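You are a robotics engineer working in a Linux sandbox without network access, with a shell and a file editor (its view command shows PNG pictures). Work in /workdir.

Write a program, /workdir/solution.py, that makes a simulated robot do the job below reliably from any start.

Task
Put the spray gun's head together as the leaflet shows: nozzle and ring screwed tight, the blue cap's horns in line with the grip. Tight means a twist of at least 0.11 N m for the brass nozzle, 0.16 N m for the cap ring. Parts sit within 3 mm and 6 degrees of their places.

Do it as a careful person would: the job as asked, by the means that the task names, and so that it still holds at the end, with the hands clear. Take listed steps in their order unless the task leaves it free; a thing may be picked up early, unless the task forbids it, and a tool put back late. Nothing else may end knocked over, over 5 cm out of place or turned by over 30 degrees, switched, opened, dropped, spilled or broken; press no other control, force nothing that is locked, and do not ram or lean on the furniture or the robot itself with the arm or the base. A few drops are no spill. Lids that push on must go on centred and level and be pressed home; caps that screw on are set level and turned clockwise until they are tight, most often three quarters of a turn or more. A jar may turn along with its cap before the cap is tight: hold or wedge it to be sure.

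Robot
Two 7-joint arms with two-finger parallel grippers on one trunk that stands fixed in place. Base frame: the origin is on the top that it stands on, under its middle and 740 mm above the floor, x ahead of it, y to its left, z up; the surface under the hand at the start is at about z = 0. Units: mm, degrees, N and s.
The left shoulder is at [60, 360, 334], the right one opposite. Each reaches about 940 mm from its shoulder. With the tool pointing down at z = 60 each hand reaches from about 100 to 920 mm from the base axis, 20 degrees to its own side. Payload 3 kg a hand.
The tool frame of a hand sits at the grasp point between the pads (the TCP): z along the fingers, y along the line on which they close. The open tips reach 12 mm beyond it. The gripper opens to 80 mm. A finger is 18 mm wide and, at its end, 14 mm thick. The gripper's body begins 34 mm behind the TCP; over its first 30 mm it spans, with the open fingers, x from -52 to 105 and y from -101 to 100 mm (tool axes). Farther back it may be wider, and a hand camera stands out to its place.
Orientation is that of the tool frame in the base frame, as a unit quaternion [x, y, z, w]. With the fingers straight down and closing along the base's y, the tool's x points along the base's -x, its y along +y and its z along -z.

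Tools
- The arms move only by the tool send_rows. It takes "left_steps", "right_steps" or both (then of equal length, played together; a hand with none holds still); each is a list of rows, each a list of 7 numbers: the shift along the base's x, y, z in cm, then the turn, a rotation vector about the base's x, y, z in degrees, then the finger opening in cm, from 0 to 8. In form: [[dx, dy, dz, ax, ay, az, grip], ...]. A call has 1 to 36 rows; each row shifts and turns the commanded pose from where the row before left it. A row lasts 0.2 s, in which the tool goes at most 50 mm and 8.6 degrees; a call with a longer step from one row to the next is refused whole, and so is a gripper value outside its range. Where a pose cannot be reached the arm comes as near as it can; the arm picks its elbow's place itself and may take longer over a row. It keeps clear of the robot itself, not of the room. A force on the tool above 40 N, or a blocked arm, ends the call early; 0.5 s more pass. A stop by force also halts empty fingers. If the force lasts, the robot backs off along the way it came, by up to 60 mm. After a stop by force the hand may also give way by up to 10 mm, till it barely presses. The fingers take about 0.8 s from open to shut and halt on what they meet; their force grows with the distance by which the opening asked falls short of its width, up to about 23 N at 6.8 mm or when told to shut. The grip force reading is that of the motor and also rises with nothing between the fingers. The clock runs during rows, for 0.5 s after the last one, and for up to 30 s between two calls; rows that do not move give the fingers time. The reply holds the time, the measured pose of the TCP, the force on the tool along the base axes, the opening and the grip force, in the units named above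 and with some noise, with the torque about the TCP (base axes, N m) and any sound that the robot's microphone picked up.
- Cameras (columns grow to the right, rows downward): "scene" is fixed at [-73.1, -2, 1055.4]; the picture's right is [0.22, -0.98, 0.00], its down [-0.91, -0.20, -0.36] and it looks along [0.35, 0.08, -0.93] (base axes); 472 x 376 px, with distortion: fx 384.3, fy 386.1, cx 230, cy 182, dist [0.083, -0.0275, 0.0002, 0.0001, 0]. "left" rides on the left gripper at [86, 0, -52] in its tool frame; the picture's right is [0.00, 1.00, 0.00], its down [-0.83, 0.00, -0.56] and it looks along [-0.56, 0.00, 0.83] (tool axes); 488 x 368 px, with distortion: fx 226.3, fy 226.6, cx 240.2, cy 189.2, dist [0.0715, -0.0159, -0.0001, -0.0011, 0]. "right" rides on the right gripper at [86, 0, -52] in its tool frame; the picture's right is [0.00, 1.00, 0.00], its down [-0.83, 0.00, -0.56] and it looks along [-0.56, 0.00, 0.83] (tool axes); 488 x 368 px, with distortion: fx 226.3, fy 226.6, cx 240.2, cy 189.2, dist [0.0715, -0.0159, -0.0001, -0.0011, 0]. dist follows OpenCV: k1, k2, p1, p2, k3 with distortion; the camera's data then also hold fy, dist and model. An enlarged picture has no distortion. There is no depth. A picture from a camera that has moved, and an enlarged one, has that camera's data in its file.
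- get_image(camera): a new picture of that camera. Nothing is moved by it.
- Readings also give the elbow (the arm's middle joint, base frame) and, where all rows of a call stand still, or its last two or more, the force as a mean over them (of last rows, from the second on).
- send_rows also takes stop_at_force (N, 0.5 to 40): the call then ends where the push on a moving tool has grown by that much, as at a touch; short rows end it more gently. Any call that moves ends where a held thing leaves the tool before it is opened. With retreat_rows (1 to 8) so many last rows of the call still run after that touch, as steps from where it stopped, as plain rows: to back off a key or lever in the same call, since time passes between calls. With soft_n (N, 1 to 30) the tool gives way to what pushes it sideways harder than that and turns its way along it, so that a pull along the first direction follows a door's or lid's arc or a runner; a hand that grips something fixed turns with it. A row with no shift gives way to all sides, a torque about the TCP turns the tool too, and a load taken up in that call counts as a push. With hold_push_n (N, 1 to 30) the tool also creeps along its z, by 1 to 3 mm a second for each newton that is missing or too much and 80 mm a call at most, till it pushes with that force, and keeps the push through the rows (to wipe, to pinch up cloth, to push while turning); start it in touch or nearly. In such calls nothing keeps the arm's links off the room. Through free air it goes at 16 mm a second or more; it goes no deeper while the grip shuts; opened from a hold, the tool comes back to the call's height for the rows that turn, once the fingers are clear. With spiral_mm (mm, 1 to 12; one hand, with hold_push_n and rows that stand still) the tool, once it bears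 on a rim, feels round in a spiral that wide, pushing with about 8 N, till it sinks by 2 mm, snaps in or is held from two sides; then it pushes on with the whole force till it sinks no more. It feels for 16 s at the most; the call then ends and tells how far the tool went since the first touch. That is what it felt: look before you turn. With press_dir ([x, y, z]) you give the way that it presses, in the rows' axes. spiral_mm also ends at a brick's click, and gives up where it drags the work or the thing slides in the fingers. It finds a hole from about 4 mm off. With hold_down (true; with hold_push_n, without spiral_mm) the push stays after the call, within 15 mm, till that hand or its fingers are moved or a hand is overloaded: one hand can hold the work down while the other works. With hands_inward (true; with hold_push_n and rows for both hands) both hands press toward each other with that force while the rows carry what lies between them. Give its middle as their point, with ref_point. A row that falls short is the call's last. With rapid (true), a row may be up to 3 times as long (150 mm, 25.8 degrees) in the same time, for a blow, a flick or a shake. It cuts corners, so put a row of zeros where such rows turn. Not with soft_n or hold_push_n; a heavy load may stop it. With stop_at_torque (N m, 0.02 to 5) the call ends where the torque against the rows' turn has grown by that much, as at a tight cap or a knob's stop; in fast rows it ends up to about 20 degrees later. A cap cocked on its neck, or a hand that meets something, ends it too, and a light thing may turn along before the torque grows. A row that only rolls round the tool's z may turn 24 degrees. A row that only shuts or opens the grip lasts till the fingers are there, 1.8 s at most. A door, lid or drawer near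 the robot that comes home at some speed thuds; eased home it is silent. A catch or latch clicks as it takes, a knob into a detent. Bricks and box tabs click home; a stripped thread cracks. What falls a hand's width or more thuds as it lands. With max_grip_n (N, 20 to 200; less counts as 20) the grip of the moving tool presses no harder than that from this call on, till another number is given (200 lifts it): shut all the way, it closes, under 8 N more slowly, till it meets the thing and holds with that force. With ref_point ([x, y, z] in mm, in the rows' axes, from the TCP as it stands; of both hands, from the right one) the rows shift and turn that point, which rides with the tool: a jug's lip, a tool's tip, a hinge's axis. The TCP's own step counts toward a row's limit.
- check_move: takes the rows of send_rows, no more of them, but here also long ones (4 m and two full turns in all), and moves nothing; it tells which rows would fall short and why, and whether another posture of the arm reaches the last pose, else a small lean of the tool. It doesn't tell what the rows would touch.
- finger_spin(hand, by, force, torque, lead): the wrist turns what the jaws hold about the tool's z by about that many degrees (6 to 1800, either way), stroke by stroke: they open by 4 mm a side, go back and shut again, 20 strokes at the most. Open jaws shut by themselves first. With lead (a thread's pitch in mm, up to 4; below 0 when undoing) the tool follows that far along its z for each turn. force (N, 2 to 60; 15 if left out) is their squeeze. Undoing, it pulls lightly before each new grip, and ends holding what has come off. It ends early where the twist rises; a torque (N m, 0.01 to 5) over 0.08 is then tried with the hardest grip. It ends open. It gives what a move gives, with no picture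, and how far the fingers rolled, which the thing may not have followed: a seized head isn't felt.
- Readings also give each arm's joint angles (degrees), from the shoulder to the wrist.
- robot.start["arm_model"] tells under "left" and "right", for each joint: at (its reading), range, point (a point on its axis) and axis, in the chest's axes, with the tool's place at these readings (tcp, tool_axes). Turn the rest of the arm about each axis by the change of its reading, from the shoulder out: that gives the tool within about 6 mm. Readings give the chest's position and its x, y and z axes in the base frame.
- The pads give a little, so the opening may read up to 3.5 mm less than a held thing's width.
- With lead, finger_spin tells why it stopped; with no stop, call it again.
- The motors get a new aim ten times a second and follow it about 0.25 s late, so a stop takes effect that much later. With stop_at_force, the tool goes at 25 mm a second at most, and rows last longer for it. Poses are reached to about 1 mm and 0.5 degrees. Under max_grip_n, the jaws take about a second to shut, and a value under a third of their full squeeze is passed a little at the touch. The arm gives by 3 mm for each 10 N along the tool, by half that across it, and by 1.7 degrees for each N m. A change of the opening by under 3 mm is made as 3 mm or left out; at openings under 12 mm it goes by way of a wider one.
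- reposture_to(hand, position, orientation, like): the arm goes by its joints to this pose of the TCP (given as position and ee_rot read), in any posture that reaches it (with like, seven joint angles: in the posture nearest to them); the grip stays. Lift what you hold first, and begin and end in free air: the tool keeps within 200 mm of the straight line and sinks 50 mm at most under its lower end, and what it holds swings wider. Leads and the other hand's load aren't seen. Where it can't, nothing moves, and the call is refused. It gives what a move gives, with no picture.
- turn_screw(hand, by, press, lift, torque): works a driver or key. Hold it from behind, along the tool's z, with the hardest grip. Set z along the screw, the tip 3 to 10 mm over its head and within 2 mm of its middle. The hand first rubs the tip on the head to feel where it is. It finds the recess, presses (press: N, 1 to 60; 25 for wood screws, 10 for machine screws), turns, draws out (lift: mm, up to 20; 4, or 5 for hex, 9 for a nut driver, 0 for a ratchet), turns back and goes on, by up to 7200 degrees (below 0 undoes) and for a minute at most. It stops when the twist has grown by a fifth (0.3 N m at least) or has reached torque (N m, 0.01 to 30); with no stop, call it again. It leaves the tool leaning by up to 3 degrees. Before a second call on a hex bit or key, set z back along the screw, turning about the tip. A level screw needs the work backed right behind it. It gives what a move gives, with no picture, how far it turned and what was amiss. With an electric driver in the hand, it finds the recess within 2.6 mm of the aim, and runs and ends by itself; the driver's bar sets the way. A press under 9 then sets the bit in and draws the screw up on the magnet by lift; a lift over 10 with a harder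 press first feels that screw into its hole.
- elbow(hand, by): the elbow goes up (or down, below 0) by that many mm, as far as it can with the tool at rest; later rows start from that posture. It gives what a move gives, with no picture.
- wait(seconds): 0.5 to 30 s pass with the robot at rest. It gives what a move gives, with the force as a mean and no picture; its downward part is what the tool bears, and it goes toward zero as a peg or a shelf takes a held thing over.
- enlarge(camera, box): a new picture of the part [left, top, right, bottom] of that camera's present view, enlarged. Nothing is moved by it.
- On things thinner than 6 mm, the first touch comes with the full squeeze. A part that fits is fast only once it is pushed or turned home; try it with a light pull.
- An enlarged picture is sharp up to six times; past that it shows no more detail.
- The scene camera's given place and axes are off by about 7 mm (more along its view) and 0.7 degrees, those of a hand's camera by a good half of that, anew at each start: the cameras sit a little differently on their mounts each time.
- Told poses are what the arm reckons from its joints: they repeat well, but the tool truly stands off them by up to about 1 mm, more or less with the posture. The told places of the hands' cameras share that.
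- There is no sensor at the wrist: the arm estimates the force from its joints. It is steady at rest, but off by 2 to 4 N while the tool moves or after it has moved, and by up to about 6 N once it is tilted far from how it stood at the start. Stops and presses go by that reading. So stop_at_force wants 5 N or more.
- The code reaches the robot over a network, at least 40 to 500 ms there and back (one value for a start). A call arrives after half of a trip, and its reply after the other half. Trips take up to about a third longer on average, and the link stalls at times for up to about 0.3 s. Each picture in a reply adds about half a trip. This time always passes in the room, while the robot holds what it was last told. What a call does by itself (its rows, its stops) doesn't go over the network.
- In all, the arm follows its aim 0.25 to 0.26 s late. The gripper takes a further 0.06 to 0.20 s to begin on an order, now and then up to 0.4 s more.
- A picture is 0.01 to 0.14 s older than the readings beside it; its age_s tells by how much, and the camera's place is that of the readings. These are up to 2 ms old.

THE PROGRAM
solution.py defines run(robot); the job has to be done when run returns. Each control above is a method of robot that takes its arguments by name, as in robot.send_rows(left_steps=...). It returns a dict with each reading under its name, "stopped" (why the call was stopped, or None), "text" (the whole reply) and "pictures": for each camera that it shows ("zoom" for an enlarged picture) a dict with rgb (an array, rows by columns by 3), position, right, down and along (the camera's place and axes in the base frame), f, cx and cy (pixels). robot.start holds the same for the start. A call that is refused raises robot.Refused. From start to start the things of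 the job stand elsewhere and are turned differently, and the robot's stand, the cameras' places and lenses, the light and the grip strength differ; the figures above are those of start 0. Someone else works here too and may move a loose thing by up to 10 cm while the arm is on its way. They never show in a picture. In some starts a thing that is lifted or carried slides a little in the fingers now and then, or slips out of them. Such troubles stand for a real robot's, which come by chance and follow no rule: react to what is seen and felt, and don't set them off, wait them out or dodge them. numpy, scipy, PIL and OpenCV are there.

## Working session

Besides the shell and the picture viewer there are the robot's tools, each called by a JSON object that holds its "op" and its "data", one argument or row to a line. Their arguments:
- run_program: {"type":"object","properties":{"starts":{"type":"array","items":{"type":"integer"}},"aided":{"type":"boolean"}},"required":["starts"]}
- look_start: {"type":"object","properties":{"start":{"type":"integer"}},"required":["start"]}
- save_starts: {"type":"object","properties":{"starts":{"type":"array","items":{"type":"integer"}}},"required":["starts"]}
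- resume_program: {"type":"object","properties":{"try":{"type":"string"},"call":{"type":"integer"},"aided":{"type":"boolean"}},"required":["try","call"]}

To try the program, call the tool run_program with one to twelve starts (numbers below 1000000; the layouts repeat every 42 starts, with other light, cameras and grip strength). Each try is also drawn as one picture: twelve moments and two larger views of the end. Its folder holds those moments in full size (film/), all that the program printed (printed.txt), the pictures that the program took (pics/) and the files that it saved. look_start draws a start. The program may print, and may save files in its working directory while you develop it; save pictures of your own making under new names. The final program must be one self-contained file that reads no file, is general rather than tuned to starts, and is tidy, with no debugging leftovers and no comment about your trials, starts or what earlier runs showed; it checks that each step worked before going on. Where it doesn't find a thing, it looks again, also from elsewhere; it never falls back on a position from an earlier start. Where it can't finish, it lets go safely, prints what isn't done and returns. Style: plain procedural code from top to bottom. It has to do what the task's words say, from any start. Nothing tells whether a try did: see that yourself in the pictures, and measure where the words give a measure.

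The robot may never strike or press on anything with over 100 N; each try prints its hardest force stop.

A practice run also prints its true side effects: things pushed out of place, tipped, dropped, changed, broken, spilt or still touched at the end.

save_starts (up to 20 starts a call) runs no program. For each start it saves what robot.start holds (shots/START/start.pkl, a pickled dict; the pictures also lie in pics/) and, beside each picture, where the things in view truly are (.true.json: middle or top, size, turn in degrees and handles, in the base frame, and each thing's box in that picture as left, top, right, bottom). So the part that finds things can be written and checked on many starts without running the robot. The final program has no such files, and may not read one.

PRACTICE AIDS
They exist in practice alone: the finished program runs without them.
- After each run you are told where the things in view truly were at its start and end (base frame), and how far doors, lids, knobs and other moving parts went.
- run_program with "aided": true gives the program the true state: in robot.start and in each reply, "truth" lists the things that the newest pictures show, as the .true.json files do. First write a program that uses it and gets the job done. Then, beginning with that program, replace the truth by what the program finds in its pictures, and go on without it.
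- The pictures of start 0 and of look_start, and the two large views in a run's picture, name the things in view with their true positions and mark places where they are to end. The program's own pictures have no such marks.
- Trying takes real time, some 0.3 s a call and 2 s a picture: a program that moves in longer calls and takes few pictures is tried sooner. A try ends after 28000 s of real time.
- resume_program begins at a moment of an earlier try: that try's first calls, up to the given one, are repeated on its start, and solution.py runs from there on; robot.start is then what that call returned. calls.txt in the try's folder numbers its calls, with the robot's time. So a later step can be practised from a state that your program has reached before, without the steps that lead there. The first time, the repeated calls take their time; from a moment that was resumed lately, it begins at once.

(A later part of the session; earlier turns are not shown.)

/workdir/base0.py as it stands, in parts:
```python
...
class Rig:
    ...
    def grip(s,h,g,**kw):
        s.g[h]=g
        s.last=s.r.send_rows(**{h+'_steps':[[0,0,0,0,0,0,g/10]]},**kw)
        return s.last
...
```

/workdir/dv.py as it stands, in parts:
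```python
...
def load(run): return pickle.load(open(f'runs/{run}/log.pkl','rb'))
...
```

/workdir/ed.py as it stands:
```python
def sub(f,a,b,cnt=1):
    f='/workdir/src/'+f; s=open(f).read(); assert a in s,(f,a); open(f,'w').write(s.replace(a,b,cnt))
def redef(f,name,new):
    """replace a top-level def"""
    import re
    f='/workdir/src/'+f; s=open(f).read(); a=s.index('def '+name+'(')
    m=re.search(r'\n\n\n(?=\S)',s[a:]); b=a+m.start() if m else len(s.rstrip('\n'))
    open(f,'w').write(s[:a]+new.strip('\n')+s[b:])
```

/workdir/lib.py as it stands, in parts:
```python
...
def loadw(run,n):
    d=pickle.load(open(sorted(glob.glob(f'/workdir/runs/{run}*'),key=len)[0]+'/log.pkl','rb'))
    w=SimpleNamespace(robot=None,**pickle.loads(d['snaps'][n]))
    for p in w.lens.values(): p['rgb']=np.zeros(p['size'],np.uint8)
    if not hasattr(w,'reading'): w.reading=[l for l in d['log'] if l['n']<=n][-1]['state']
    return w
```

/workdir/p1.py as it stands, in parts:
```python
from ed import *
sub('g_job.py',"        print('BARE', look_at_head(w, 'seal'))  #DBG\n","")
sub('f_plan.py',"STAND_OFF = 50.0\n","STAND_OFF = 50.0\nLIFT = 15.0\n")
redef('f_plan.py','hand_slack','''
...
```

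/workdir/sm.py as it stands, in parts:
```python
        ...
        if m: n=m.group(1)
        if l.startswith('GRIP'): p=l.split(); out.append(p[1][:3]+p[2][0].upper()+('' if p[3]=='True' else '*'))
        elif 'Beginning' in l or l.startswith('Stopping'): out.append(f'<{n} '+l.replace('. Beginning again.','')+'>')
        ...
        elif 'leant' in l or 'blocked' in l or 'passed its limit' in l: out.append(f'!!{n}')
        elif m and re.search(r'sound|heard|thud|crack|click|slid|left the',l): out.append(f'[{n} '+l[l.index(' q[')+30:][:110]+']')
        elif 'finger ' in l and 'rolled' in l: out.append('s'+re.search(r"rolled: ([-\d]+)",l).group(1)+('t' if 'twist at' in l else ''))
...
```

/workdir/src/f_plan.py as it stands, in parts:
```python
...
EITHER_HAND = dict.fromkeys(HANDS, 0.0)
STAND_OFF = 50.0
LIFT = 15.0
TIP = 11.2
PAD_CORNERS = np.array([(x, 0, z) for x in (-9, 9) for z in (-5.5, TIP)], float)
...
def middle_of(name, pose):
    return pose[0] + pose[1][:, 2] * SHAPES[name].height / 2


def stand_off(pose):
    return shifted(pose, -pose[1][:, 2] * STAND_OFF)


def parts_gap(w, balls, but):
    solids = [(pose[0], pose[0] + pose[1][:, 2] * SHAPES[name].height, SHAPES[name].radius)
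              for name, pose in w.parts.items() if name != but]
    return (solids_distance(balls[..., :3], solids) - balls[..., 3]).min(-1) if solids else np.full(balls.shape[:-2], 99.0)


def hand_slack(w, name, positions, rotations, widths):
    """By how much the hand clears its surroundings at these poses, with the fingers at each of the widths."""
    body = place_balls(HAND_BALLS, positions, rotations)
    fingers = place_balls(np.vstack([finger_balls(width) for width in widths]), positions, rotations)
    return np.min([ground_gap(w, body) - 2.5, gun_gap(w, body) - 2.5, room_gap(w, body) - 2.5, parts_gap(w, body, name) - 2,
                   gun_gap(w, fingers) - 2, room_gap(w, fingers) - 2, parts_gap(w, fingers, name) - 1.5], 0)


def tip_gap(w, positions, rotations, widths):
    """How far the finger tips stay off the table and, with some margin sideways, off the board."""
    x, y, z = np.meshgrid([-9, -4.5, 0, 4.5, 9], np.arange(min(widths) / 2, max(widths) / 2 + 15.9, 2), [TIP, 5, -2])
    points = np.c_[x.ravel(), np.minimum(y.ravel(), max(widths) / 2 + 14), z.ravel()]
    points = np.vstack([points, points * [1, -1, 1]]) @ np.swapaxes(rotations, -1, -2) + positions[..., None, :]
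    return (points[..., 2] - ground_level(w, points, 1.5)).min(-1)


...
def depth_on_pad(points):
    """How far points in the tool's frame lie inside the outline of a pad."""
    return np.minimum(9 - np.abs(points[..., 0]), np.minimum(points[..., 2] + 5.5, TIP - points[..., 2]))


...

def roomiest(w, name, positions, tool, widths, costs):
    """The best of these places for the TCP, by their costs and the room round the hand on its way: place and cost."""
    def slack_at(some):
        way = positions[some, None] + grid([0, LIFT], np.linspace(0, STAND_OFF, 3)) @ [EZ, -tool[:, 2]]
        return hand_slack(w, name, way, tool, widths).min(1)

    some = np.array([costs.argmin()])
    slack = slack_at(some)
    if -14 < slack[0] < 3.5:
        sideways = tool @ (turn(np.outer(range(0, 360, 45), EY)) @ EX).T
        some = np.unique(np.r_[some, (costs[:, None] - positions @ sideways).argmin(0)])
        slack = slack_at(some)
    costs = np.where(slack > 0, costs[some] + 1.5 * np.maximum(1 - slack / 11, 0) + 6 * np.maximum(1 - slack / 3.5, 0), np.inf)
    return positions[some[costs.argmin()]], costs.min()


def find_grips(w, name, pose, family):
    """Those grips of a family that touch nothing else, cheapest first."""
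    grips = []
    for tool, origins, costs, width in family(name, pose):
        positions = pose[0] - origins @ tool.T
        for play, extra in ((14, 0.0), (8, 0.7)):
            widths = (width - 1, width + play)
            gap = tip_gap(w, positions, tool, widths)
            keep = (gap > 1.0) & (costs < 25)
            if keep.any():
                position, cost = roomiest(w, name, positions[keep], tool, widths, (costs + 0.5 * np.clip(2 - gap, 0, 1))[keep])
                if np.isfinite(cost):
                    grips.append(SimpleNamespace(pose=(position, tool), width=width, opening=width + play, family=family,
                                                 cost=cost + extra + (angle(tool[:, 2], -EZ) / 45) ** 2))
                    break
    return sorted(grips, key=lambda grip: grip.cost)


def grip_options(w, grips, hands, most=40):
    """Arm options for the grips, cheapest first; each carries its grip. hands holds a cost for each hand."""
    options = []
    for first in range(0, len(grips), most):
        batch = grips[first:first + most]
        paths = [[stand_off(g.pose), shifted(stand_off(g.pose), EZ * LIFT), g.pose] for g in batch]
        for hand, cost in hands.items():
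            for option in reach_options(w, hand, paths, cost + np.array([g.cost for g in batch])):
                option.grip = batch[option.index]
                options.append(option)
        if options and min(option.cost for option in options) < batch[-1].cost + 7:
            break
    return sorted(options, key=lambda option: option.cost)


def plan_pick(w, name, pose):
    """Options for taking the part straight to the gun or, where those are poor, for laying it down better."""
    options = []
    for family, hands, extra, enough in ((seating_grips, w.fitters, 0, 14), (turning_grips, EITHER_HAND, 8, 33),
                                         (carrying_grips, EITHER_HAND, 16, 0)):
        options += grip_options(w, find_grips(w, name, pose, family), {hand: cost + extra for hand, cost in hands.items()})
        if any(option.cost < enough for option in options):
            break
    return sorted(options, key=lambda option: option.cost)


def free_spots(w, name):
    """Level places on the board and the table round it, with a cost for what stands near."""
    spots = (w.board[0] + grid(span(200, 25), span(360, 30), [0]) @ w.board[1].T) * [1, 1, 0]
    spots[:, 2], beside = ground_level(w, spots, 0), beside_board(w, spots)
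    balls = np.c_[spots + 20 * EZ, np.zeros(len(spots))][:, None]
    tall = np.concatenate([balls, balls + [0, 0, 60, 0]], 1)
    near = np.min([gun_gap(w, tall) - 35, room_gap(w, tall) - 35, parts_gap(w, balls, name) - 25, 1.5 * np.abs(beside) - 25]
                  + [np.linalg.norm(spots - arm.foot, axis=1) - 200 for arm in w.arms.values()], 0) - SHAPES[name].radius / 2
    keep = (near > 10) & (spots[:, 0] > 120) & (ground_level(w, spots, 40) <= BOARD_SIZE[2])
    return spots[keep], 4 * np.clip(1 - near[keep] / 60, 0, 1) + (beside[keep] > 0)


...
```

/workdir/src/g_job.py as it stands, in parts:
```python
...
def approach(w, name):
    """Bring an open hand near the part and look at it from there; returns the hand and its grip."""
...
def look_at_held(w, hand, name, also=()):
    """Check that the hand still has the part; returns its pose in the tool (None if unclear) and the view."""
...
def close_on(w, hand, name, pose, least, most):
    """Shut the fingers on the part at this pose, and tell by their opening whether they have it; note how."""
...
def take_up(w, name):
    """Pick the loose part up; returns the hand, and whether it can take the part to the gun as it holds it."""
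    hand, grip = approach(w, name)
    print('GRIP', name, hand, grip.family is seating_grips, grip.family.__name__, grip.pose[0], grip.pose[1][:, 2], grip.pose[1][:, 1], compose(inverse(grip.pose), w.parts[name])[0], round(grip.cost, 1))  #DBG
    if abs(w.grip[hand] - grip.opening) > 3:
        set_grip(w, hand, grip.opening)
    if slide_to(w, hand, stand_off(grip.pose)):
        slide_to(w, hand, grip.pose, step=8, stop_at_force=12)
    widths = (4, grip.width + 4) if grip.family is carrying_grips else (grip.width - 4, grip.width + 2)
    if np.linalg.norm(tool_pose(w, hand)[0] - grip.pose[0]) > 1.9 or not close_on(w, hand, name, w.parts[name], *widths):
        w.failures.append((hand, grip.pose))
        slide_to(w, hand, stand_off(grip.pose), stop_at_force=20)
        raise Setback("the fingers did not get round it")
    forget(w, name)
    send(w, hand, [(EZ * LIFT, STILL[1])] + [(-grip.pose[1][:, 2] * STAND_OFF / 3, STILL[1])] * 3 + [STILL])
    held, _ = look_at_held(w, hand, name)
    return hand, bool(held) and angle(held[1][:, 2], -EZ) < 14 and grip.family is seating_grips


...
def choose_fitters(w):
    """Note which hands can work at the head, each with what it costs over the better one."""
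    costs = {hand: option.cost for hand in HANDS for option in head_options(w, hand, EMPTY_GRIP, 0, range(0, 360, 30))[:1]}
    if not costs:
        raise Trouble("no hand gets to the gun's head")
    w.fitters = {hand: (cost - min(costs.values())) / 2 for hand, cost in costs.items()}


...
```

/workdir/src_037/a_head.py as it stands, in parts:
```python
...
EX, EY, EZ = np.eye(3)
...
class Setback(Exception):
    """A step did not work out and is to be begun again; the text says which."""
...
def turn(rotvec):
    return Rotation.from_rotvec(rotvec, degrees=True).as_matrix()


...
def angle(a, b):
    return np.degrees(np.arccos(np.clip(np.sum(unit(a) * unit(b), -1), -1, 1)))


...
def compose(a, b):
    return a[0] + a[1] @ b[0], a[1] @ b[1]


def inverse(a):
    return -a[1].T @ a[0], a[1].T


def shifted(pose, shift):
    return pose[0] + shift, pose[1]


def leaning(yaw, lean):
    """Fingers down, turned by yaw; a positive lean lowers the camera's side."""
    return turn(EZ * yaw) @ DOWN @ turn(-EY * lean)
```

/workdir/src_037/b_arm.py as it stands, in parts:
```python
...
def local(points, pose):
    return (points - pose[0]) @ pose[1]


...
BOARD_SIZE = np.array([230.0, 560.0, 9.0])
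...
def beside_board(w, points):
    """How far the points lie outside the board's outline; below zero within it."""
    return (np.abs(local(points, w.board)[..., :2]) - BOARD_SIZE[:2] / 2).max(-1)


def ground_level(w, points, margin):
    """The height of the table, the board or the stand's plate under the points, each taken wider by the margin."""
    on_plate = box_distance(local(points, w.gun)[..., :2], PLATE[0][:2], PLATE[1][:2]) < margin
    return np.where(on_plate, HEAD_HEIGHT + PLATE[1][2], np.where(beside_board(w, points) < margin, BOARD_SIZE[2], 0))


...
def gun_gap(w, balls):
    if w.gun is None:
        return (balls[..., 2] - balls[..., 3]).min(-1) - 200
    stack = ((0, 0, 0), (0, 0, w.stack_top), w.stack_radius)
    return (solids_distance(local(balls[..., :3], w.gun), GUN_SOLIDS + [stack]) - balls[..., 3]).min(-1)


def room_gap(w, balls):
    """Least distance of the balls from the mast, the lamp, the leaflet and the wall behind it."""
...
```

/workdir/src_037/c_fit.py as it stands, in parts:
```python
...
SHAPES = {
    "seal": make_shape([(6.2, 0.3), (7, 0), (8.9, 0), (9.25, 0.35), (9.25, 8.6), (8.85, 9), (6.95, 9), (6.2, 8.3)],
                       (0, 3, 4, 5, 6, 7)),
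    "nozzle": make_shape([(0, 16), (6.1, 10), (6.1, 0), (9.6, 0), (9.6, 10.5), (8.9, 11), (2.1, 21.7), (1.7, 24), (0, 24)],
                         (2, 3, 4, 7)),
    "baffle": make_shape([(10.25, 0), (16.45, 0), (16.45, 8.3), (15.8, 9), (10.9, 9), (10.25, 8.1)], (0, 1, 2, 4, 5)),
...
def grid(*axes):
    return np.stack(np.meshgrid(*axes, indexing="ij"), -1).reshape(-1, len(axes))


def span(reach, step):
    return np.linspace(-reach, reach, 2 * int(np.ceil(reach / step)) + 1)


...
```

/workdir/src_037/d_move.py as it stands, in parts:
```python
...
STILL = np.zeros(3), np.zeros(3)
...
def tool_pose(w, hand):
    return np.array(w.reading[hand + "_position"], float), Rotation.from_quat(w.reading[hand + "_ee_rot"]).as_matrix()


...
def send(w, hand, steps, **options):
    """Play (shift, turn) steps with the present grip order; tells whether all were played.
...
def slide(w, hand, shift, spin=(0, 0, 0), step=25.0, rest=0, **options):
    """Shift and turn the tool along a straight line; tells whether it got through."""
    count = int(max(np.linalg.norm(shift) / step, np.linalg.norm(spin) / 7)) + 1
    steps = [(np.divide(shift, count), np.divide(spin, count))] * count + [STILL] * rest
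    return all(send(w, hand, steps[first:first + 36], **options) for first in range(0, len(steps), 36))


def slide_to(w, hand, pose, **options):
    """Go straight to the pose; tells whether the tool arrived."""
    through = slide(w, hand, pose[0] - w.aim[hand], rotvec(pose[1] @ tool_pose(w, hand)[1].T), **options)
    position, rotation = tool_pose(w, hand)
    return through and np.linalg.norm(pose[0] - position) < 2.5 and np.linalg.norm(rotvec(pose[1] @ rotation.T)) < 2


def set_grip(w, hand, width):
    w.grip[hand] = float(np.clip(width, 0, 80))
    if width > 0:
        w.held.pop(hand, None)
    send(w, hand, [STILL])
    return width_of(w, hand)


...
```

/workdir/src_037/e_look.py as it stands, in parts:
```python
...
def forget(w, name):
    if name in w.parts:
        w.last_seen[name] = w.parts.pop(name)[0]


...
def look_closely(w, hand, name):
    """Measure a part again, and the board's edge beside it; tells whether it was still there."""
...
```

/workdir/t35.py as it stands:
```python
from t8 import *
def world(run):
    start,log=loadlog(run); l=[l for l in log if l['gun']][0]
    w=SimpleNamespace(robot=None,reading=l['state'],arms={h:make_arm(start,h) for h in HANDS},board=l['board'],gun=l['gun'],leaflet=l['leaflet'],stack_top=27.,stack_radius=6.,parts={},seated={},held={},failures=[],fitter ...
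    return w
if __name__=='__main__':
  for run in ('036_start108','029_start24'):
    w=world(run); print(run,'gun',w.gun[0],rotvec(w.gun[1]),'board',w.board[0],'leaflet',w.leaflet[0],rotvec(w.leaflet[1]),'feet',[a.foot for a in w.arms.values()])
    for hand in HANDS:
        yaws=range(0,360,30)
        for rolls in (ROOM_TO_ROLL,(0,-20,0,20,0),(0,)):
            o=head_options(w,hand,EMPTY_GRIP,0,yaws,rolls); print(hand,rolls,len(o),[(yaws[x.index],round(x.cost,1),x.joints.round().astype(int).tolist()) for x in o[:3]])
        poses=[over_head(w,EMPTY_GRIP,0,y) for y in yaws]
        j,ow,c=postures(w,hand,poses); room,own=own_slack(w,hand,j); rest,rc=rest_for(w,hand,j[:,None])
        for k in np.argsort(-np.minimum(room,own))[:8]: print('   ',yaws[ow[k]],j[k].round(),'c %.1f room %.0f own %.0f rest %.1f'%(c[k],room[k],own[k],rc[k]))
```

```bash
cd /workdir && python3 sm.py 038 | sed -E 's/\[([0-9]+) [^[]*\[[^]]*\]/[\1 slip]/g'; echo; grep -v "^  \[\|CHECK\|board \[" runs/038_start128/dbg.txt | cut -c1-220 | tail -90
```

```text
115: seaR* <36 The seal: it has slipped out of the fingers> seaR @ nozL* nozL* nozL s1093t s2t bafR [158 slip] <159 The baffle: it has slipped out of the fingers> bafL @ capL @ h-0.2 rinL @ s960 s135t s21t h1.1 OK
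118: seaR @ nozL* nozL* nozL s1118t s90 s90 s90 bafR capR* capR h-0.8 rinL @ s970 s110t s1t h5.7 s-120 h5.7 h-0.4 s88t s1t h1.2 OK
119: seaR @ nozR* nozR s970 s132t s2t <105 The baffle: it is not where it was seen> bafR capL* capL @ h1.7 rinL @ @ s940 s111t s1t h0.8 OK
120: seaR @ nozL* nozL s1071t s22t bafR @ capL h-1.3 rinL* rinL s1071t s1t h-1.9 OK
121: seaR @ nozL* nozL @ s980 s95t s22t bafL @ capL h-0.1 rinL s1053t s2t h-0.7 OK
122: seaR @ nozR* nozR* nozL* nozL s1067t s90 s90 s39t bafR* bafR @ capL h-1.3 rinL s1047t s17t h-1.8 OK
123: seaL @ nozL* nozL* nozL @ s960 s111t s66t bafL @ capL @ h0.8 rinL s1072t s2t h1.1 OK
124: seaR @ nozR* nozR* nozR* [90 slip] <91 The nozzle: it has slipped out of the fingers> nozR* nozR* [128 slip] <129 The nozzle: it has slipped out of the fingers> nozR [144 slip] <145 The nozzle: it has slipped out of the fingers> nozR @ s920 s157t s2t bafR @ <220 The baffle: it sits askew in the fingers> bafR capR [258 slip] <259 The cap: it has slipped out of the fingers> capR h1.0 rinL s960 s135t s2t h1.3 OK
125: seaR @ nozL* nozL* nozL* nozL s960 s150t s90 s2t bafR capL h-2.1 h0.6 (206 NOROUTE) (210 NOROUTE) rinR s1060t s1t h2.9 OK
128: seaR <27 The seal: the fingers did not get round it> seaR @ <64 The nozzle: it is not where it was seen> <84 The nozzle: no hand gets at it> <104 The nozzle: no hand gets at it> <125 The nozzle: no hand gets at it> <146 The nozzle: no hand gets at it> <168 The nozzle: no hand gets at it> <189 The nozzle: no hand gets at it> <209 The nozzle: no hand gets at it> <229 The nozzle: no hand gets at it> <250 The nozzle: no hand gets at it> <250 Stopping: the nozzle could not be put on. Not done: nozzle, baffle, cap, ring.>
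130: <21 The seal: it is not where it was seen> seaL* [56 slip] <57 The seal: it has slipped out of the fingers> seaL* [76 slip] <77 The seal: it has slipped out of the fingers> seaL @ nozL* nozL [137 slip] <138 The nozzle: it has slipped out of the fingers> nozL* [152 slip] <153 The nozzle: it has slipped out of the fingers> nozL @ s1108t s2t bafR @ capL h-1.0 rinL* rinL s990 s87t s2t h-3.0 OK
131: <21 The seal: it is not where it was seen> seaR nozR* nozL @ s960 s151t s2t bafR capR h0.7 <188 The ring: it is not where it was seen> rinL s970 s134t s2t h-0.8 OK

   recognise ring [231.6 339.4  22.7] 94 [54. 24. 47.]
   recognise nozzle [288.9 -59.2  18.2] 89 [ 67.  92. 100.]
   recognise cap [ 148.3 -254.3   18. ] 0 [81. 94. 99.]
   recognise ring [ 345.9 -258.7   11.2] 1 [ 80. 100.  74.]
The nozzle: no hand gets at it. Beginning again.
SNAP 129 216.8
   recognise baffle [273.9 334.1  10.8] 31 [ 79.  96. 100.]
   recognise cap [ 148.9 -254.4   17.6] 0 [ 76.  94. 100.]
   recognise ring [ 346.9 -258.5   10.7] 1 [ 81. 100.  78.]
   recognise baffle [273.8 334.6  10.8] 31 [ 81.  91. 100.]
   recognise cap [ 148.9 -253.5   17.9] 0 [ 75.  93. 100.]
   recognise ring [ 346.9 -257.8   11.1] 1 [ 88. 100.  80.]
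   recognise baffle [274.9 334.3  10.9] 31 [ 84.  78. 100.]
   recognise ring [193.  339.5  22.6] 94 [58. 23. 53.]
   recognise ring [254.9 338.6  22.9] 94 [36. 32. 63.]
   recognise nozzle [288.5 -58.9  18.3] 89 [ 67.  92. 100.]
   recognise cap [ 148. -254.   18.] 0 [80. 94. 99.]
   recognise ring [ 345.7 -258.3   10.9] 1 [ 80. 100.  74.]
The nozzle: no hand gets at it. Beginning again.
SNAP 150 255.6
   recognise baffle [273.8 334.5  10.9] 31 [ 77.  95. 100.]
   recognise cap [ 148.7 -254.1   18. ] 0 [ 77.  94. 100.]
   recognise ring [ 346.8 -258.5   10.8] 1 [ 81. 100.  78.]
   recognise baffle [273.9 334.2  10.9] 31 [ 80.  91. 100.]
   recognise cap [ 148.8 -253.9   17.9] 0 [ 75.  92. 100.]
   recognise ring [ 346.9 -258.2   11. ] 1 [ 88. 100.  79.]
   recognise baffle [275.1 334.3  10.7] 31 [ 83.  78. 100.]
   recognise ring [194.  339.2  22.6] 94 [48. 24. 54.]
   recognise ring [132.1 307.4  23.4] 104 [ 8. 44. 64.]
   recognise ring [254.9 338.6  22.9] 94 [33. 32. 62.]
   recognise nozzle [288.9 -59.1  18.2] 89 [63. 92. 99.]
   recognise cap [ 148.3 -254.3   18. ] 0 [78. 94. 99.]
   recognise ring [ 345.9 -258.6   11.1] 1 [ 80. 100.  74.]
The nozzle: no hand gets at it. Beginning again.
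SNAP 172 295.9
   recognise baffle [274.1 334.5  11. ] 31 [ 79.  96. 100.]
   recognise cap [ 149.1 -254.    17.9] 0 [ 75.  94. 100.]
   recognise ring [ 347.  -258.3   10.8] 1 [ 82. 100.  78.]
   recognise baffle [273.8 334.4  10.9] 31 [ 81.  91. 100.]
   recognise cap [ 148.9 -253.7   17.9] 0 [ 75.  93. 100.]
   recognise ring [ 347.1 -258.3   10.6] 1 [ 87. 100.  80.]
   recognise baffle [275.  334.3  10.9] 30 [ 84.  78. 100.]
   recognise ring [190.2 339.3  22.7] 94 [52. 23. 55.]
   recognise ring [258.1 333.8  22.7] 94 [23. 27. 64.]
   recognise nozzle [288.7 -59.2  18.1] 89 [ 62.  92. 100.]
   recognise cap [ 148.3 -254.2   18. ] 0 [79. 94. 99.]
   recognise ring [ 345.9 -258.6   10.9] 1 [ 80. 100.  74.]
The nozzle: no hand gets at it. Beginning again.
SNAP 193 335.1
   recognise baffle [273.7 334.2  10.8] 31 [ 80.  96. 100.]
   recognise cap [ 148.6 -254.4   17.4] 0 [ 74.  94. 100.]
   recognise ring [ 346.7 -258.1   11.1] 1 [ 82. 100.  78.]
   recognise baffle [273.6 334.5  10.9] 31 [ 81.  91. 100.]
   recognise cap [ 148.7 -253.7   17.9] 0 [ 74.  93. 100.]
   recognise ring [ 346.7 -258.2   10.5] 1 [ 86. 100.  80.]
   recognise baffle [275.  334.2  10.9] 31 [ 83.  78. 100.]
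   recognise ring [198.2 339.3  22.6] 94 [47. 21. 57.]
   recognise nozzle [288.8 -59.1  18.2] 89 [ 66.  92. 100.]
   recognise cap [ 148.3 -254.1   18. ] 0 [79. 94. 99.]
   recognise ring [ 345.9 -258.6   11.1] 1 [ 80. 100.  74.]
The nozzle: no hand gets at it. Beginning again.
SNAP 213 375.0
   recognise baffle [273.9 334.5  11. ] 31 [ 79.  95. 100.]
   recognise cap [ 149.  -254.4   17.9] 0 [ 75.  94. 100.]
   recognise ring [ 347.1 -258.5   11.1] 1 [ 82. 100.  78.]
   recognise baffle [274.  334.3  10.8] 31 [ 81.  91. 100.]
   recognise cap [ 149.  -253.6   17.9] 0 [ 75.  93. 100.]
   recognise ring [ 347.1 -258.1   10.6] 1 [ 87. 100.  80.]
   recognise baffle [274.5 334.3  10.7] 31 [ 83.  78. 100.]
   recognise ring [194.1 339.5  22.8] 94 [52. 23. 54.]
   recognise nozzle [288.6 -59.2  18.3] 89 [ 65.  92. 100.]
   recognise cap [ 148.1 -254.3   18. ] 0 [80. 94. 99.]
   recognise ring [ 345.8 -258.6   11.1] 1 [ 79. 100.  74.]
The nozzle: no hand gets at it. Beginning again.
SNAP 233 409.9
   recognise baffle [273.7 334.5  10.9] 31 [ 80.  95. 100.]
   recognise cap [ 148.7 -254.3   18. ] 0 [ 76.  94. 100.]
   recognise ring [ 346.8 -258.7   10.6] 1 [ 82. 100.  79.]
   recognise baffle [273.6 334.3  10.9] 31 [ 80.  91. 100.]
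   recognise cap [ 148.8 -253.9   17.9] 0 [ 74.  93. 100.]
   recognise ring [ 346.8 -258.1   10.8] 1 [ 85. 100.  79.]
   recognise baffle [275.  334.4  10.6] 30 [ 85.  78. 100.]
   recognise ring [191.7 339.5  22.6] 94 [58. 22. 53.]
   recognise ring [255.4 338.6  22.9] 94 [42. 33. 63.]
   recognise nozzle [288.7 -59.2  18.3] 89 [ 64.  92. 100.]
   recognise cap [ 148.2 -254.3   18. ] 0 [ 79.  94. 100.]
   recognise ring [ 345.8 -258.6   11.2] 1 [ 81. 100.  74.]
The nozzle: no hand gets at it. Beginning again.
Stopping: the nozzle could not be put on. Not done: nozzle, baffle, cap, ring.
calls 254 pics 169 real 692 cpu 212
```

View /workdir/runs/038_start128/film.png

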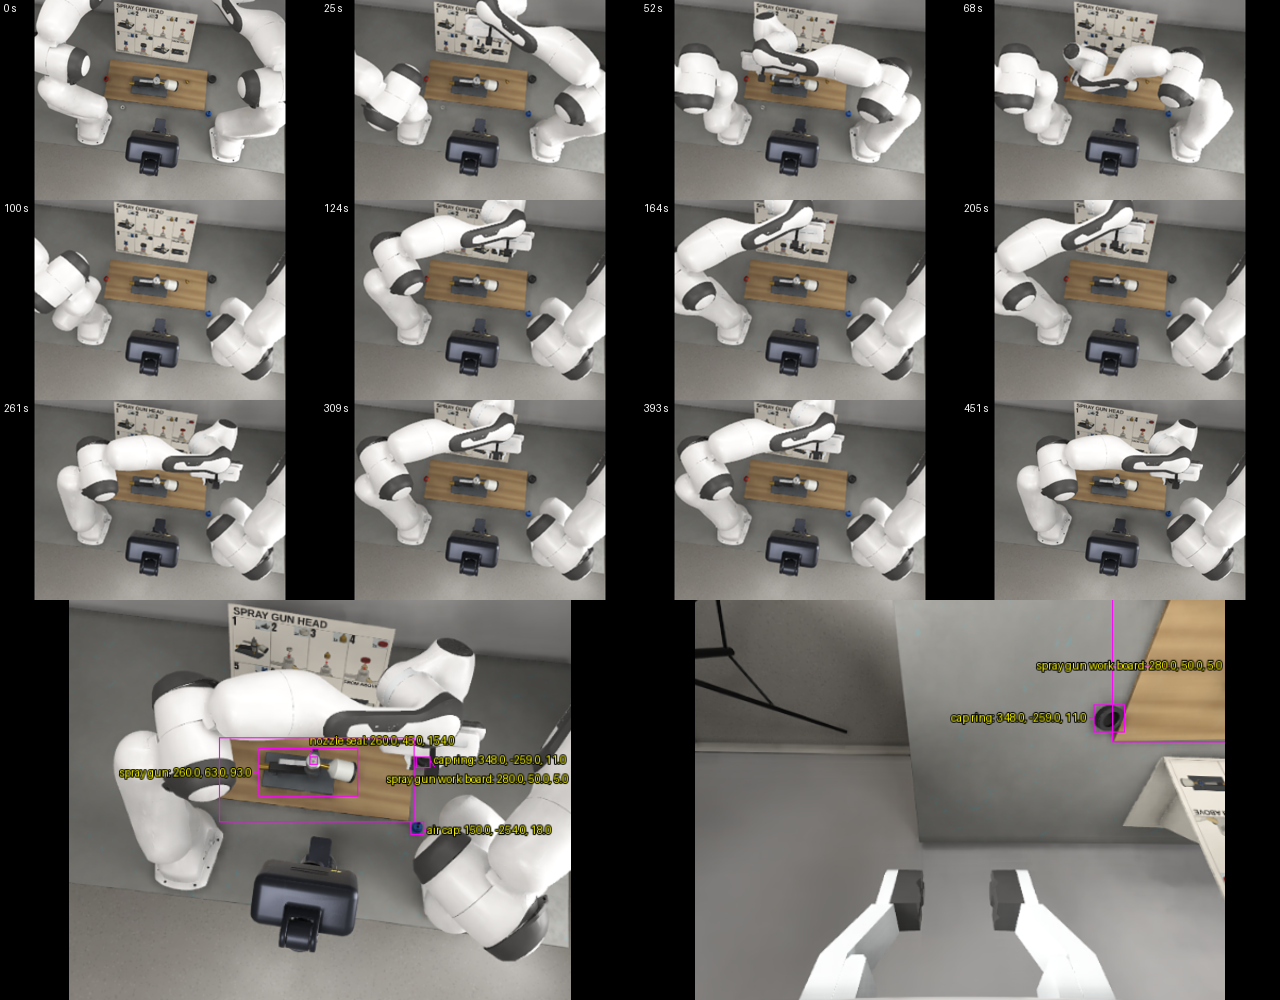

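```bash
cd /workdir && cat > t40.py <<'E'
from t35 import *
import sys
w=world('038_start128'); choose_fitters(w); print(w.gun[0],w.fitters)
def lying(name,x,y,heading):
    p=w.gun[0]*[1,1,0]+[x,y,0]; lv=float(ground_level(w,p,0))
    if name=='nozzle': R=turn(EZ*heading)@turn(EY*90); return p+EZ*(lv+9.6)-R[:,2]*12,R
    return p+EZ*lv,turn(EZ*heading)
def themap(name,fams,xs=range(-60,61,10),ys=range(-50,-161,-10),arm=False):
    rng=np.random.default_rng(0)
    print(name,'   '+' '.join('%3d'%x for x in xs))
    for y in ys:
        row=[]
        for x in xs:
            pose=lying(name,x,y,rng.uniform(0,360)); w.parts={name:pose}; c='  .'
            if abs(x)<58 and y>-69: c='  p'
            else:
              for k,f in enumerate(fams):
                g=find_grips(w,name,pose,f)
                if g and (not arm or grip_options(w,g,EITHER_HAND)): c='  '+f.__name__[0]; break
            row.append(c)
        print('%6d   '%y+' '.join(row),flush=True)
if __name__=='__main__':
    themap(sys.argv[1],[turning_grips,carrying_grips],ys=range(-70,-161,-15))
E
(time python3 t40.py nozzle > a.txt) 2>&1 | grep real & python3 t40.py seal > b.txt; wait; cat a.txt b.txt
```

```text
real	7m20.162s
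Still running in the background as job /tmp/bash_jobs.1000/d33566bbf024 (pid 11479).
```

```bash
cd /workdir && cat a.txt b.txt; nproc; uptime
```

```text
[259.93  44.4  149.04] {'left': np.float64(2.4350998325251925), 'right': np.float64(0.0)}
nozzle    -60 -50 -40 -30 -20 -10   0  10  20  30  40  50  60
   -70     c   .   .   .   .   .   .   .   .   .   .   .   .
   -85     t   c   .   .   .   .   .   .   .   .   .   .   t
  -100     t   c   .   .   .   .   .   .   .   .   .   .   t
  -115     c   c   .   .   .   .   .   .   .   .   c   t   t
  -130     c   t   c   t   c   .   t   .   c   t   c   c   t
  -145     t   t   t   t   t   t   c   t   c   t   t   t   t
  -160     t   t   t   t   t   t   t   t   t   t   t   t   t
[259.93  44.4  149.04] {'left': np.float64(2.4350998325251925), 'right': np.float64(0.0)}
seal    -60 -50 -40 -30 -20 -10   0  10  20  30  40  50  60
   -70     t   .   .   .   .   .   .   .   .   .   .   .   t
   -85     t   .   .   .   .   .   .   .   .   .   .   .   t
  -100     t   t   .   .   .   .   .   .   .   .   .   t   t
  -115     t   t   t   .   .   .   .   .   .   .   t   t   t
  -130     t   t   t   t   .   .   .   .   .   t   t   t   t
2
 19:00:45 up  7:04,  0 users,  load average: 1.09, 1.50, 1.85
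```

```bash
cd /workdir && cat > t41.py <<'E'
from t40 import *
def steep(name, pose):
    offsets = grid(span(7.5, 2.5), [0], np.arange(0, 11, 1.2))
    for yaw, lean, roll in grid(range(0, 360, 15), (-58,-54,-50,-46), (0,)):
        tool = leaning(yaw, lean) @ turn(EX * roll)
        hull = SHAPES[name].hull @ pose[1].T @ tool
        left, right = (hull[side * hull[:, 1] > (side * hull[:, 1]).max() - 1].mean(0) for side in (1, -1))
        origins = offsets - (left + right) / 2
        depth = np.minimum(depth_on_pad(origins + left), depth_on_pad(origins + right))
        keep = depth > 1
        if keep.any():
            costs = 10 + (angle(left - right, EY) / 15) ** 2 + 6 * np.clip(1 - depth / 6, 0, 1) ** 2
            yield tool, origins[keep], costs[keep], np.ptp(hull[:, 1])
# where can the lower tip corner get at all: height over the board 12, any opening
def reach_map(hgt,margin=0):
    xs=range(-50,51,10); print('tip height',hgt,'  '+' '.join('%3d'%x for x in xs))
    tools=np.array([leaning(yaw,lean)@turn(EX*roll) for yaw,lean,roll in grid(range(0,360,10),(-60,-56,-52,-48,-44,-38),(-10,0,10))])
    for y in range(-70,-141,-10):
        row=[]
        for x in xs:
            p=w.gun[0]*[1,1,0]+[x,y,9+hgt]; n=0
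            for side in (1,-1):
                pos=p-tools@np.array([-7,side*40,9.5]); w.parts={}
                ok=(hand_slack(w,'x',pos,tools,(80,))>margin)&(tip_gap(w,pos,tools,(80,))>1); n+=ok.sum()
            row.append('%3d'%n)
        print('%14d '%y+' '.join(row),flush=True)
if sys.argv[1]=='r':
    reach_map(6); reach_map(12)
else:
    themap('nozzle',[steep],ys=range(-70,-131,-15))
E
(time timeout 550 python3 t41.py r > a.txt) 2>&1 | grep real & timeout 550 python3 t41.py s > b.txt; wait; cat a.txt b.txt
```

```text
real	1m3.129s
[259.93  44.4  149.04] {'left': np.float64(2.4350998325251925), 'right': np.float64(0.0)}
tip height 6   -50 -40 -30 -20 -10   0  10  20  30  40  50
           -70   2   0   0   0   0   0   0   0   1   6  12
           -80  20  13   1   0   0   0   0   0   3  16  26
           -90  29  29  13   2   0   0   0   1  15  31  39
          -100  57  61  42  28  12   4  11  25  43  54  51
          -110  96  92  77  54  36  28  36  51  75  83  71
          -120 132 128 106  90  74  68  71  88 101 106  95
          -130 176 157 139 116 105  94 104 113 127 127 119
          -140 216 194 163 135 126 129 126 134 147 152 145
tip height 12   -50 -40 -30 -20 -10   0  10  20  30  40  50
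           -70  21   3   0   0   0   0   0   0   2   6  32
           -80  52  45  25  14   3   0   2   8  20  34  45
           -90  70  70  50  30   7   4   6  31  52  65  72
          -100 111 118  99  84  56  39  59  87 100 107 100
          -110 164 164 158 138 114 102 118 142 149 143 128
          -120 214 214 201 180 162 157 162 178 183 178 156
          -130 260 261 244 221 210 192 208 214 213 205 182
          -140 317 307 283 254 242 236 239 241 246 230 218
[259.93  44.4  149.04] {'left': np.float64(2.4350998325251925), 'right': np.float64(0.0)}
nozzle    -60 -50 -40 -30 -20 -10   0  10  20  30  40  50  60
   -70     .   .   .   .   .   .   .   .   .   .   .   .   .
   -85     s   .   s   .   .   .   .   .   .   .   .   s   s
  -100     s   s   .   .   .   .   .   .   .   .   s   s   s
  -115     s   s   s   s   .   .   .   .   .   s   s   s   s
  -130     s   s   s   s   s   s   .   s   s   s   s   s   s
```

```bash
cd /workdir && cp -r src src_038 && python3 - <<'E'
from ed import *
sub('f_plan.py','''LIFT = 15.0
''','''LIFT = 15.0 * EZ
SWEEP = 45.0
''')
redef('f_plan.py','roomiest','''def roomiest(w, name, positions, tool, widths, costs, away):
    """The best of these places for the TCP, by their costs and the room round the hand on its way: place and cost.

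    The hand comes along its z, and shifts by away before it goes back.
    """
    def slack_at(some):
        way = positions[some, None] + grid([0, 1], np.linspace(0, STAND_OFF, 3)) @ [away, -tool[:, 2]]
        return hand_slack(w, name, way, tool, widths).min(1)

    some = np.array([costs.argmin()])
    slack = slack_at(some)
    if -14 < slack[0] < 3.5:
        sideways = tool @ (turn(np.outer(range(0, 360, 45), EY)) @ EX).T
        some = np.unique(np.r_[some, (costs[:, None] - positions @ sideways).argmin(0)])
        slack = slack_at(some)
    costs = np.where(slack > 0, costs[some] + 1.5 * np.maximum(1 - slack / 11, 0) + 6 * np.maximum(1 - slack / 3.5, 0), np.inf)
    return positions[some[costs.argmin()]], costs.min()
''')
redef('f_plan.py','find_grips','''def find_grips(w, name, pose, family):
    """Those grips of a family that touch nothing else, cheapest first."""
    if family is sweeping_grips:
        return sweeping_grips(w, name, pose)
    grips = []
    for tool, origins, costs, width in family(name, pose):
        positions = pose[0] - origins @ tool.T
        for play, extra in ((14, 0.0), (8, 0.7)):
            widths = (width - 1, width + play)
            gap = tip_gap(w, positions, tool, widths)
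            keep, costs_here = (gap > 1.0) & (costs < 25), costs + 0.5 * np.clip(2 - gap, 0, 1)
            if keep.any():
                position, cost = roomiest(w, name, positions[keep], tool, widths, costs_here[keep], LIFT)
                if np.isfinite(cost):
                    grips.append(SimpleNamespace(pose=(position, tool), away=LIFT, width=width, opening=width + play, family=family,
                                                 cost=cost + extra + (angle(tool[:, 2], -EZ) / 45) ** 2))
                    break
    return sorted(grips, key=lambda grip: grip.cost)


def room_at(w, name, spots):
    """How much room there is to spare for a hand round the part at these spots."""
    balls = np.c_[spots + 20 * EZ, np.zeros(len(spots))][:, None]
    tall = np.concatenate([balls, balls + [0, 0, 60, 0]], 1)
    return np.min([gun_gap(w, tall) - 35, room_gap(w, tall) - 35, parts_gap(w, balls, name) - 25]
                  + [np.linalg.norm(spots - arm.foot, axis=1) - 200 for arm in w.arms.values()], 0)


def sweeping_grips(w, name, pose):
    """Ways for one finger of the wide open hand to draw the part toward more room, cheapest first."""
    offsets = grid(span(8, 2), [0], np.arange(0.2, 11, 1.2))
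    costs = 6 * np.clip(1 - depth_on_pad(offsets) / 6, 0, 1) ** 2
    hull, spot = pose[0] + SHAPES[name].hull @ pose[1].T, middle_of(name, pose) * [1, 1, 0] + EZ * BOARD_SIZE[2]
    grips = []
    for yaw, lean, side in grid(range(0, 360, 10), (-58, -53, -48, -42, -25, 0), (1, -1)):
        tool = leaning(yaw, lean)
        toward_finger, away = side * tool[:, 1], -side * SWEEP * tool[:, 1]
        before, after = room_at(w, name, np.array([spot, spot + away]))
        nearest = hull[hull @ toward_finger > (hull @ toward_finger).max() - 1].mean(0)
        positions = nearest - 36 * toward_finger - offsets @ tool.T
        keep = np.minimum(tip_gap(w, positions, tool, (80,)), tip_gap(w, positions + away, tool, (80,))) > 1
        if after > before + 3 and keep.any():
            position, cost = roomiest(w, name, positions[keep], tool, (80,), costs[keep], away)
            if np.isfinite(cost):
                grips.append(SimpleNamespace(pose=(position, tool), away=away, opening=80, family=sweeping_grips,
                                             cost=cost + (SWEEP + before - after) / 5))
    return sorted(grips, key=lambda grip: grip.cost)
''')
sub('f_plan.py','shifted(stand_off(g.pose), EZ * LIFT), g.pose]','shifted(stand_off(g.pose), g.away), g.pose]')
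sub('f_plan.py','''(carrying_grips, EITHER_HAND, 16, 0)):''','''(carrying_grips, EITHER_HAND, 16, 60), (sweeping_grips, EITHER_HAND, 40, 0)):''')
redef('f_plan.py','free_spots','''def free_spots(w, name):
    """Level places on the board and the table round it, with a cost for what stands near."""
    spots = (w.board[0] + grid(span(200, 25), span(360, 30), [0]) @ w.board[1].T) * [1, 1, 0]
    spots[:, 2], beside = ground_level(w, spots, 0), beside_board(w, spots)
    near = np.minimum(room_at(w, name, spots), 1.5 * np.abs(beside) - 25) - SHAPES[name].radius / 2
    keep = (near > 10) & (spots[:, 0] > 120) & (ground_level(w, spots, 40) <= BOARD_SIZE[2])
    return spots[keep], 4 * np.clip(1 - near[keep] / 60, 0, 1) + (beside[keep] > 0)
''')
sub('g_job.py','[(EZ * LIFT, STILL[1])]','[(LIFT, STILL[1])]')
E
grep -n LIFT src/*.py; cat > t42.py <<'E'
from t40 import *
t=time.time(); themap(sys.argv[1],[sweeping_grips],xs=range(-45,46,15),ys=range(-72,-131,-10),arm=True); print(time.time()-t)
E
timeout 550 python3 t42.py nozzle > a.txt & timeout 550 python3 t42.py seal > b.txt; wait; cat a.txt b.txt
```

```text
src/f_plan.py:11:LIFT = 15.0 * EZ
src/f_plan.py:169:                position, cost = roomiest(w, name, positions[keep], tool, widths, costs_here[keep], LIFT)
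src/f_plan.py:171:                    grips.append(SimpleNamespace(pose=(position, tool), away=LIFT, width=width, opening=width + play, family=family,
src/g_job.py:67:    send(w, hand, [(LIFT, STILL[1])] + [(-grip.pose[1][:, 2] * STAND_OFF / 3, STILL[1])] * 3 + [STILL])
[259.93  44.4  149.04] {'left': np.float64(2.4350998325251925), 'right': np.float64(0.0)}
nozzle    -45 -30 -15   0  15  30  45
   -72     .   .   .   .   .   .   .
   -82     .   .   .   .   .   .   .
   -92     s   s   s   .   .   s   .
  -102     s   s   s   s   .   s   s
  -112     s   s   s   s   s   s   s
  -122     s   s   s   s   s   s   s
149.47838187217712
[259.93  44.4  149.04] {'left': np.float64(2.4350998325251925), 'right': np.float64(0.0)}
seal    -45 -30 -15   0  15  30  45
   -72     .   .   .   .   .   .   .
   -82     .   .   .   .   .   .   .
   -92     s   .   .   .   .   .   .
  -102     s   s   s   .   s   .   .
  -112     s   s   s   .   s   s   s
  -122     s   s   s   s   s   s   s
145.35381436347961
  -160     t   t   t   t   t   t   t   t   t   t   t   t   t
```

```bash
cd /workdir && python3 - <<'E'
from ed import *
redef('g_job.py','take_up','''def sweep(w, hand, name, grip):
    """Draw the part along with the finger that stands beside it, and see where it has got to."""
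    w.failures.append((hand, grip.pose))
    slide(w, hand, grip.away, step=8, stop_at_force=12)
    w.parts[name] = shifted(w.parts[name], tool_pose(w, hand)[0] - grip.pose[0])
    slide(w, hand, -STAND_OFF * grip.pose[1][:, 2], rest=1, stop_at_force=20)
    if not look_closely(w, hand, name):
        forget(w, name)


def take_up(w, name):
    """Pick the loose part up, or else draw it out of a tight place; returns the hand, and whether it holds the part ready to go on."""
    hand, grip = approach(w, name)
    print('GRIP', name, hand, grip.family is seating_grips, grip.family.__name__, grip.pose[0], grip.pose[1][:, 2], grip.pose[1][:, 1], compose(inverse(grip.pose), w.parts[name])[0], round(grip.cost, 1))  #DBG
    if abs(w.grip[hand] - grip.opening) > 3:
        set_grip(w, hand, grip.opening)
    if slide_to(w, hand, stand_off(grip.pose)):
        slide_to(w, hand, grip.pose, step=8, stop_at_force=12)
    arrived = np.linalg.norm(tool_pose(w, hand)[0] - grip.pose[0]) < 1.9
    if arrived and grip.family is sweeping_grips:
        sweep(w, hand, name, grip)
        return hand, False
    widths = (4, grip.width + 4) if grip.family is carrying_grips else (grip.width - 4, grip.width + 2)
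    if not (arrived and close_on(w, hand, name, w.parts[name], *widths)):
        w.failures.append((hand, grip.pose))
        slide_to(w, hand, stand_off(grip.pose), stop_at_force=20)
        raise Setback("the fingers did not get round it")
    forget(w, name)
    send(w, hand, [(grip.away, STILL[1])] + [(-grip.pose[1][:, 2] * STAND_OFF / 3, STILL[1])] * 3 + [STILL])
    held, _ = look_at_held(w, hand, name)
    return hand, bool(held) and angle(held[1][:, 2], -EZ) < 14 and grip.family is seating_grips
''')
sub('f_plan.py','away=away, opening=80,','away=away, width=80, opening=80,')
E
sed -i "s/out.append(p\[1\]\[:3\]+p\[2\]\[0\].upper()+('' if p\[3\]=='True' else '\*'))/out.append(p[1][:3]+p[2][0].upper()+{'sea':'','tur':'*','car':'^','swe':'~'}[p[4][:3]])/; s/out.append(f'\[{n} '+l\[l.index(' q\[')+30:\]\[:110\]+'\]')/out.append(f'[{n} '+('slip' if 'left the tool' in l else l[l.index(' q[')+30:][:110])+']')/" sm.py; grep -c "no hand gets at it" runs/03[0-8]_*/dbg.txt | grep -v ":0"; ./mk.sh e0.py False; cat snap.py
```

```text
runs/034_start21/dbg.txt:15
runs/034_start25/dbg.txt:16
runs/034_start26/dbg.txt:1
runs/035_start58/dbg.txt:9
runs/035_start63/dbg.txt:1
runs/036_start104/dbg.txt:9
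runs/036_start105/dbg.txt:1
runs/038_start128/dbg.txt:9
# usage: snap.py run n  -> writes blob.py with BLOB, N
import sys,pickle,base64,zlib,glob
d=pickle.load(open(sorted(glob.glob(f'/workdir/runs/{sys.argv[1]}*'),key=len)[0]+'/log.pkl','rb')); n=int(sys.argv[2])
open('/workdir/blob.py','w').write(f"BLOB={base64.b64encode(zlib.compress(d['snaps'][n]))!r}\nNCALL={n}\n")
```

```bash
cd /workdir && for r in 034_start21 034_start25 035_start58 036_start104; do echo == $r; grep -B12 "no hand gets at it" runs/$r/dbg.txt | grep -v "^  \[" | tail -4 | cut -c1-150; grep "head \[" runs/$r/dbg.txt | tail -1; done; cat e14.py | head -30; grep -l "restore" e*.py
```

```text
== 034_start21
   recognise baffle [287.9 392.5  13.2] 1 [67. 67. 99.]
   recognise cap [196.5 -99.9  18.8] 0 [ 72.  72. 100.]
   recognise ring [380.  -16.4  20.3] 1 [ 59.  85. 100.]
The seal: no hand gets at it. Beginning again.
== 034_start25
The ring: no hand gets at it. Beginning again.
SNAP 268 766.6
   recognise ring [419.8 -56.8  20.6] 6 [72. 99. 65.]
The ring: no hand gets at it. Beginning again.
   head [308.8  -6.9 148.8] [-0.2 -1.   0.2] 0.74
== 035_start58
   recognise nozzle [549.6 -45.9  12.9] 2 [76. 85. 99.]
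   recognise cap [ 259.4 -132.3   26. ] 0 [ 81.  86. 100.]
   recognise ring [302.7 -65.5  19.8] 1 [84. 99. 98.]
The nozzle: no hand gets at it. Beginning again.
   head [310.8  93.4 148.4] [ 0.  -0.4  0.2] 0.79
== 036_start104
   recognise nozzle [ 319.8 -126.1   15.8] 120 [80. 94. 98.]
   recognise cap [ 224.5 -182.5   27.1] 1 [ 82.  89. 100.]
   recognise ring [ 301.5 -296.5   15.6] 13 [77. 99. 91.]
The nozzle: no hand gets at it. Beginning again.
   head [309.3  -4.9 149. ] [ 0.3 -0.   0. ] 0.63
def job(robot):
    w=make_world(robot); robot.w=w
    for h in HANDS:
        s=1 if h=='left' else -1
        o=other(h)
        park(w,h,0)
        eye=viewing_pose(w,o,np.array([300,s*200.,400]),620,s*100,55)
        opts=reach_options(w,o,[[eye]]); print(len(opts)); travel(w,o,opts[0].joints) if opts else None
        for q in ([10,0,0,110,0,70,0],[30,10,-30,100,90,60,-60],[-10,10,40,110,-90,60,30],[20,-20,0,140,0,60,-130]):
            print(travel(w,h,np.array(q,float))); act(w,'wait',seconds=.5)
            robot.get_image(camera='scene'); robot.get_image(camera=o)
        park(w,o,0)
```

```bash
cd /workdir && cat > t43.py <<'E'
from t8 import *
for run,name in (('038_start128','nozzle'),('036_start104','nozzle'),('035_start58','nozzle'),('034_start25','ring'),('034_start21','seal')):
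    d=pickle.load(open(f'runs/{run}/log.pkl','rb'))
    L=open(f'runs/{run}/dbg.txt').read().split('\n'); i=next(k for k,l in enumerate(L) if 'no hand gets at it' in l)
    n=int(next(l for l in L[i:] if l.startswith('SNAP')).split()[1]); w=loadw(run,n); w.failures=[]
    w.parts[name]=[l for l in d['log'] if l['parts'] and name in l['parts']][-1]['parts'][name] if False else None
    cand=[l['parts'][name] for l in d['log'] if l['parts'] and name in l['parts'] and l['n']>n]
    if not cand: print(run,'no pose'); continue
    w.parts[name]=cand[0]; t=time.time(); o=plan_pick(w,name,cand[0]); print(run,n,local(middle_of(name,cand[0]),w.gun),len(o),'%.0fs'%(time.time()-t))
    for x in o[:3]: print('   ',x.hand,x.grip.family.__name__,round(x.cost,1),round(x.grip.cost,1),x.pose[0],x.pose[1][:,2],x.grip.away)
E
python3 t43.py; sed -n '80,88p' runs/038_start128/calls.txt | cut -c1-150; grep "SNAP" runs/038_start128/dbg.txt | head -8;  grep "SNAP" runs/036_start104/dbg.txt | head -20 | tr '\n' ' '
```

```text
038_start128 88 [  28.89 -104.42 -130.72] 40 15s
    left sweeping_grips 44.8 2.0 [309.42 -75.02  24.44] [ 0.13  0.73 -0.67] [44.32 -7.81  0.  ]
    left sweeping_grips 45.0 2.0 [309.42 -75.02  24.44] [ 0.13  0.73 -0.67] [44.32 -7.81  0.  ]
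    left sweeping_grips 45.5 2.0 [309.42 -75.02  24.44] [ 0.13  0.73 -0.67] [44.32 -7.81  0.  ]
036_start104 130 [  10.35 -120.89 -133.2 ] 80 12s
    left sweeping_grips 47.5 6.2 [ 306.6  -151.73   29.78] [-0.57  0.48 -0.67] [-28.93 -34.47  -0.  ]
    left sweeping_grips 47.7 6.2 [ 306.6  -151.73   29.78] [-0.57  0.48 -0.67] [-28.93 -34.47  -0.  ]
    left sweeping_grips 48.0 6.2 [ 306.6  -151.73   29.78] [-0.57  0.48 -0.67] [-28.93 -34.47  -0.  ]
035_start58 127 [ 239.38 -138.31 -136.14] 0 18s
034_start25 204 [ 110.73  -50.5  -128.23] 55 9s
    left turning_grips 16.7 4.6 [416.69 -56.51  36.93] [-0.33  0.17 -0.93] [ 0.  0. 15.]
    left turning_grips 17.1 4.6 [416.69 -56.51  36.93] [-0.33  0.17 -0.93] [ 0.  0. 15.]
    left turning_grips 17.1 4.6 [416.69 -56.51  36.93] [-0.33  0.17 -0.93] [ 0.  0. 15.]
034_start21 43 [-144.19  241.01 -142.65] 0 17s
80 135.9 s enlarge
81 136.8 s enlarge
82 137.7 s enlarge
83 140.5 s reposture_to
84 142.4 s reposture_to
85 142.7 s get_image
86 143.1 s enlarge
87 144.0 s enlarge
88 147.4 s enlarge
SNAP 17 9.1
SNAP 27 41.8
SNAP 54 84.5
SNAP 56 85.9
SNAP 65 110.1
SNAP 88 142.4
SNAP 108 177.6
SNAP 129 216.8
SNAP 17 6.5 SNAP 41 49.6 SNAP 43 50.9 SNAP 59 83.5 SNAP 72 113.3 SNAP 87 142.2 SNAP 104 175.7 SNAP 119 208.8 SNAP 124 219.7 SNAP 130 222.0 SNAP 150 257.7 SNAP 169 289.6 SNAP 188 321.3 SNAP 207 352.8 SNAP 226 384.5 SNAP 245 417.7 SNAP 264 451.0 
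```

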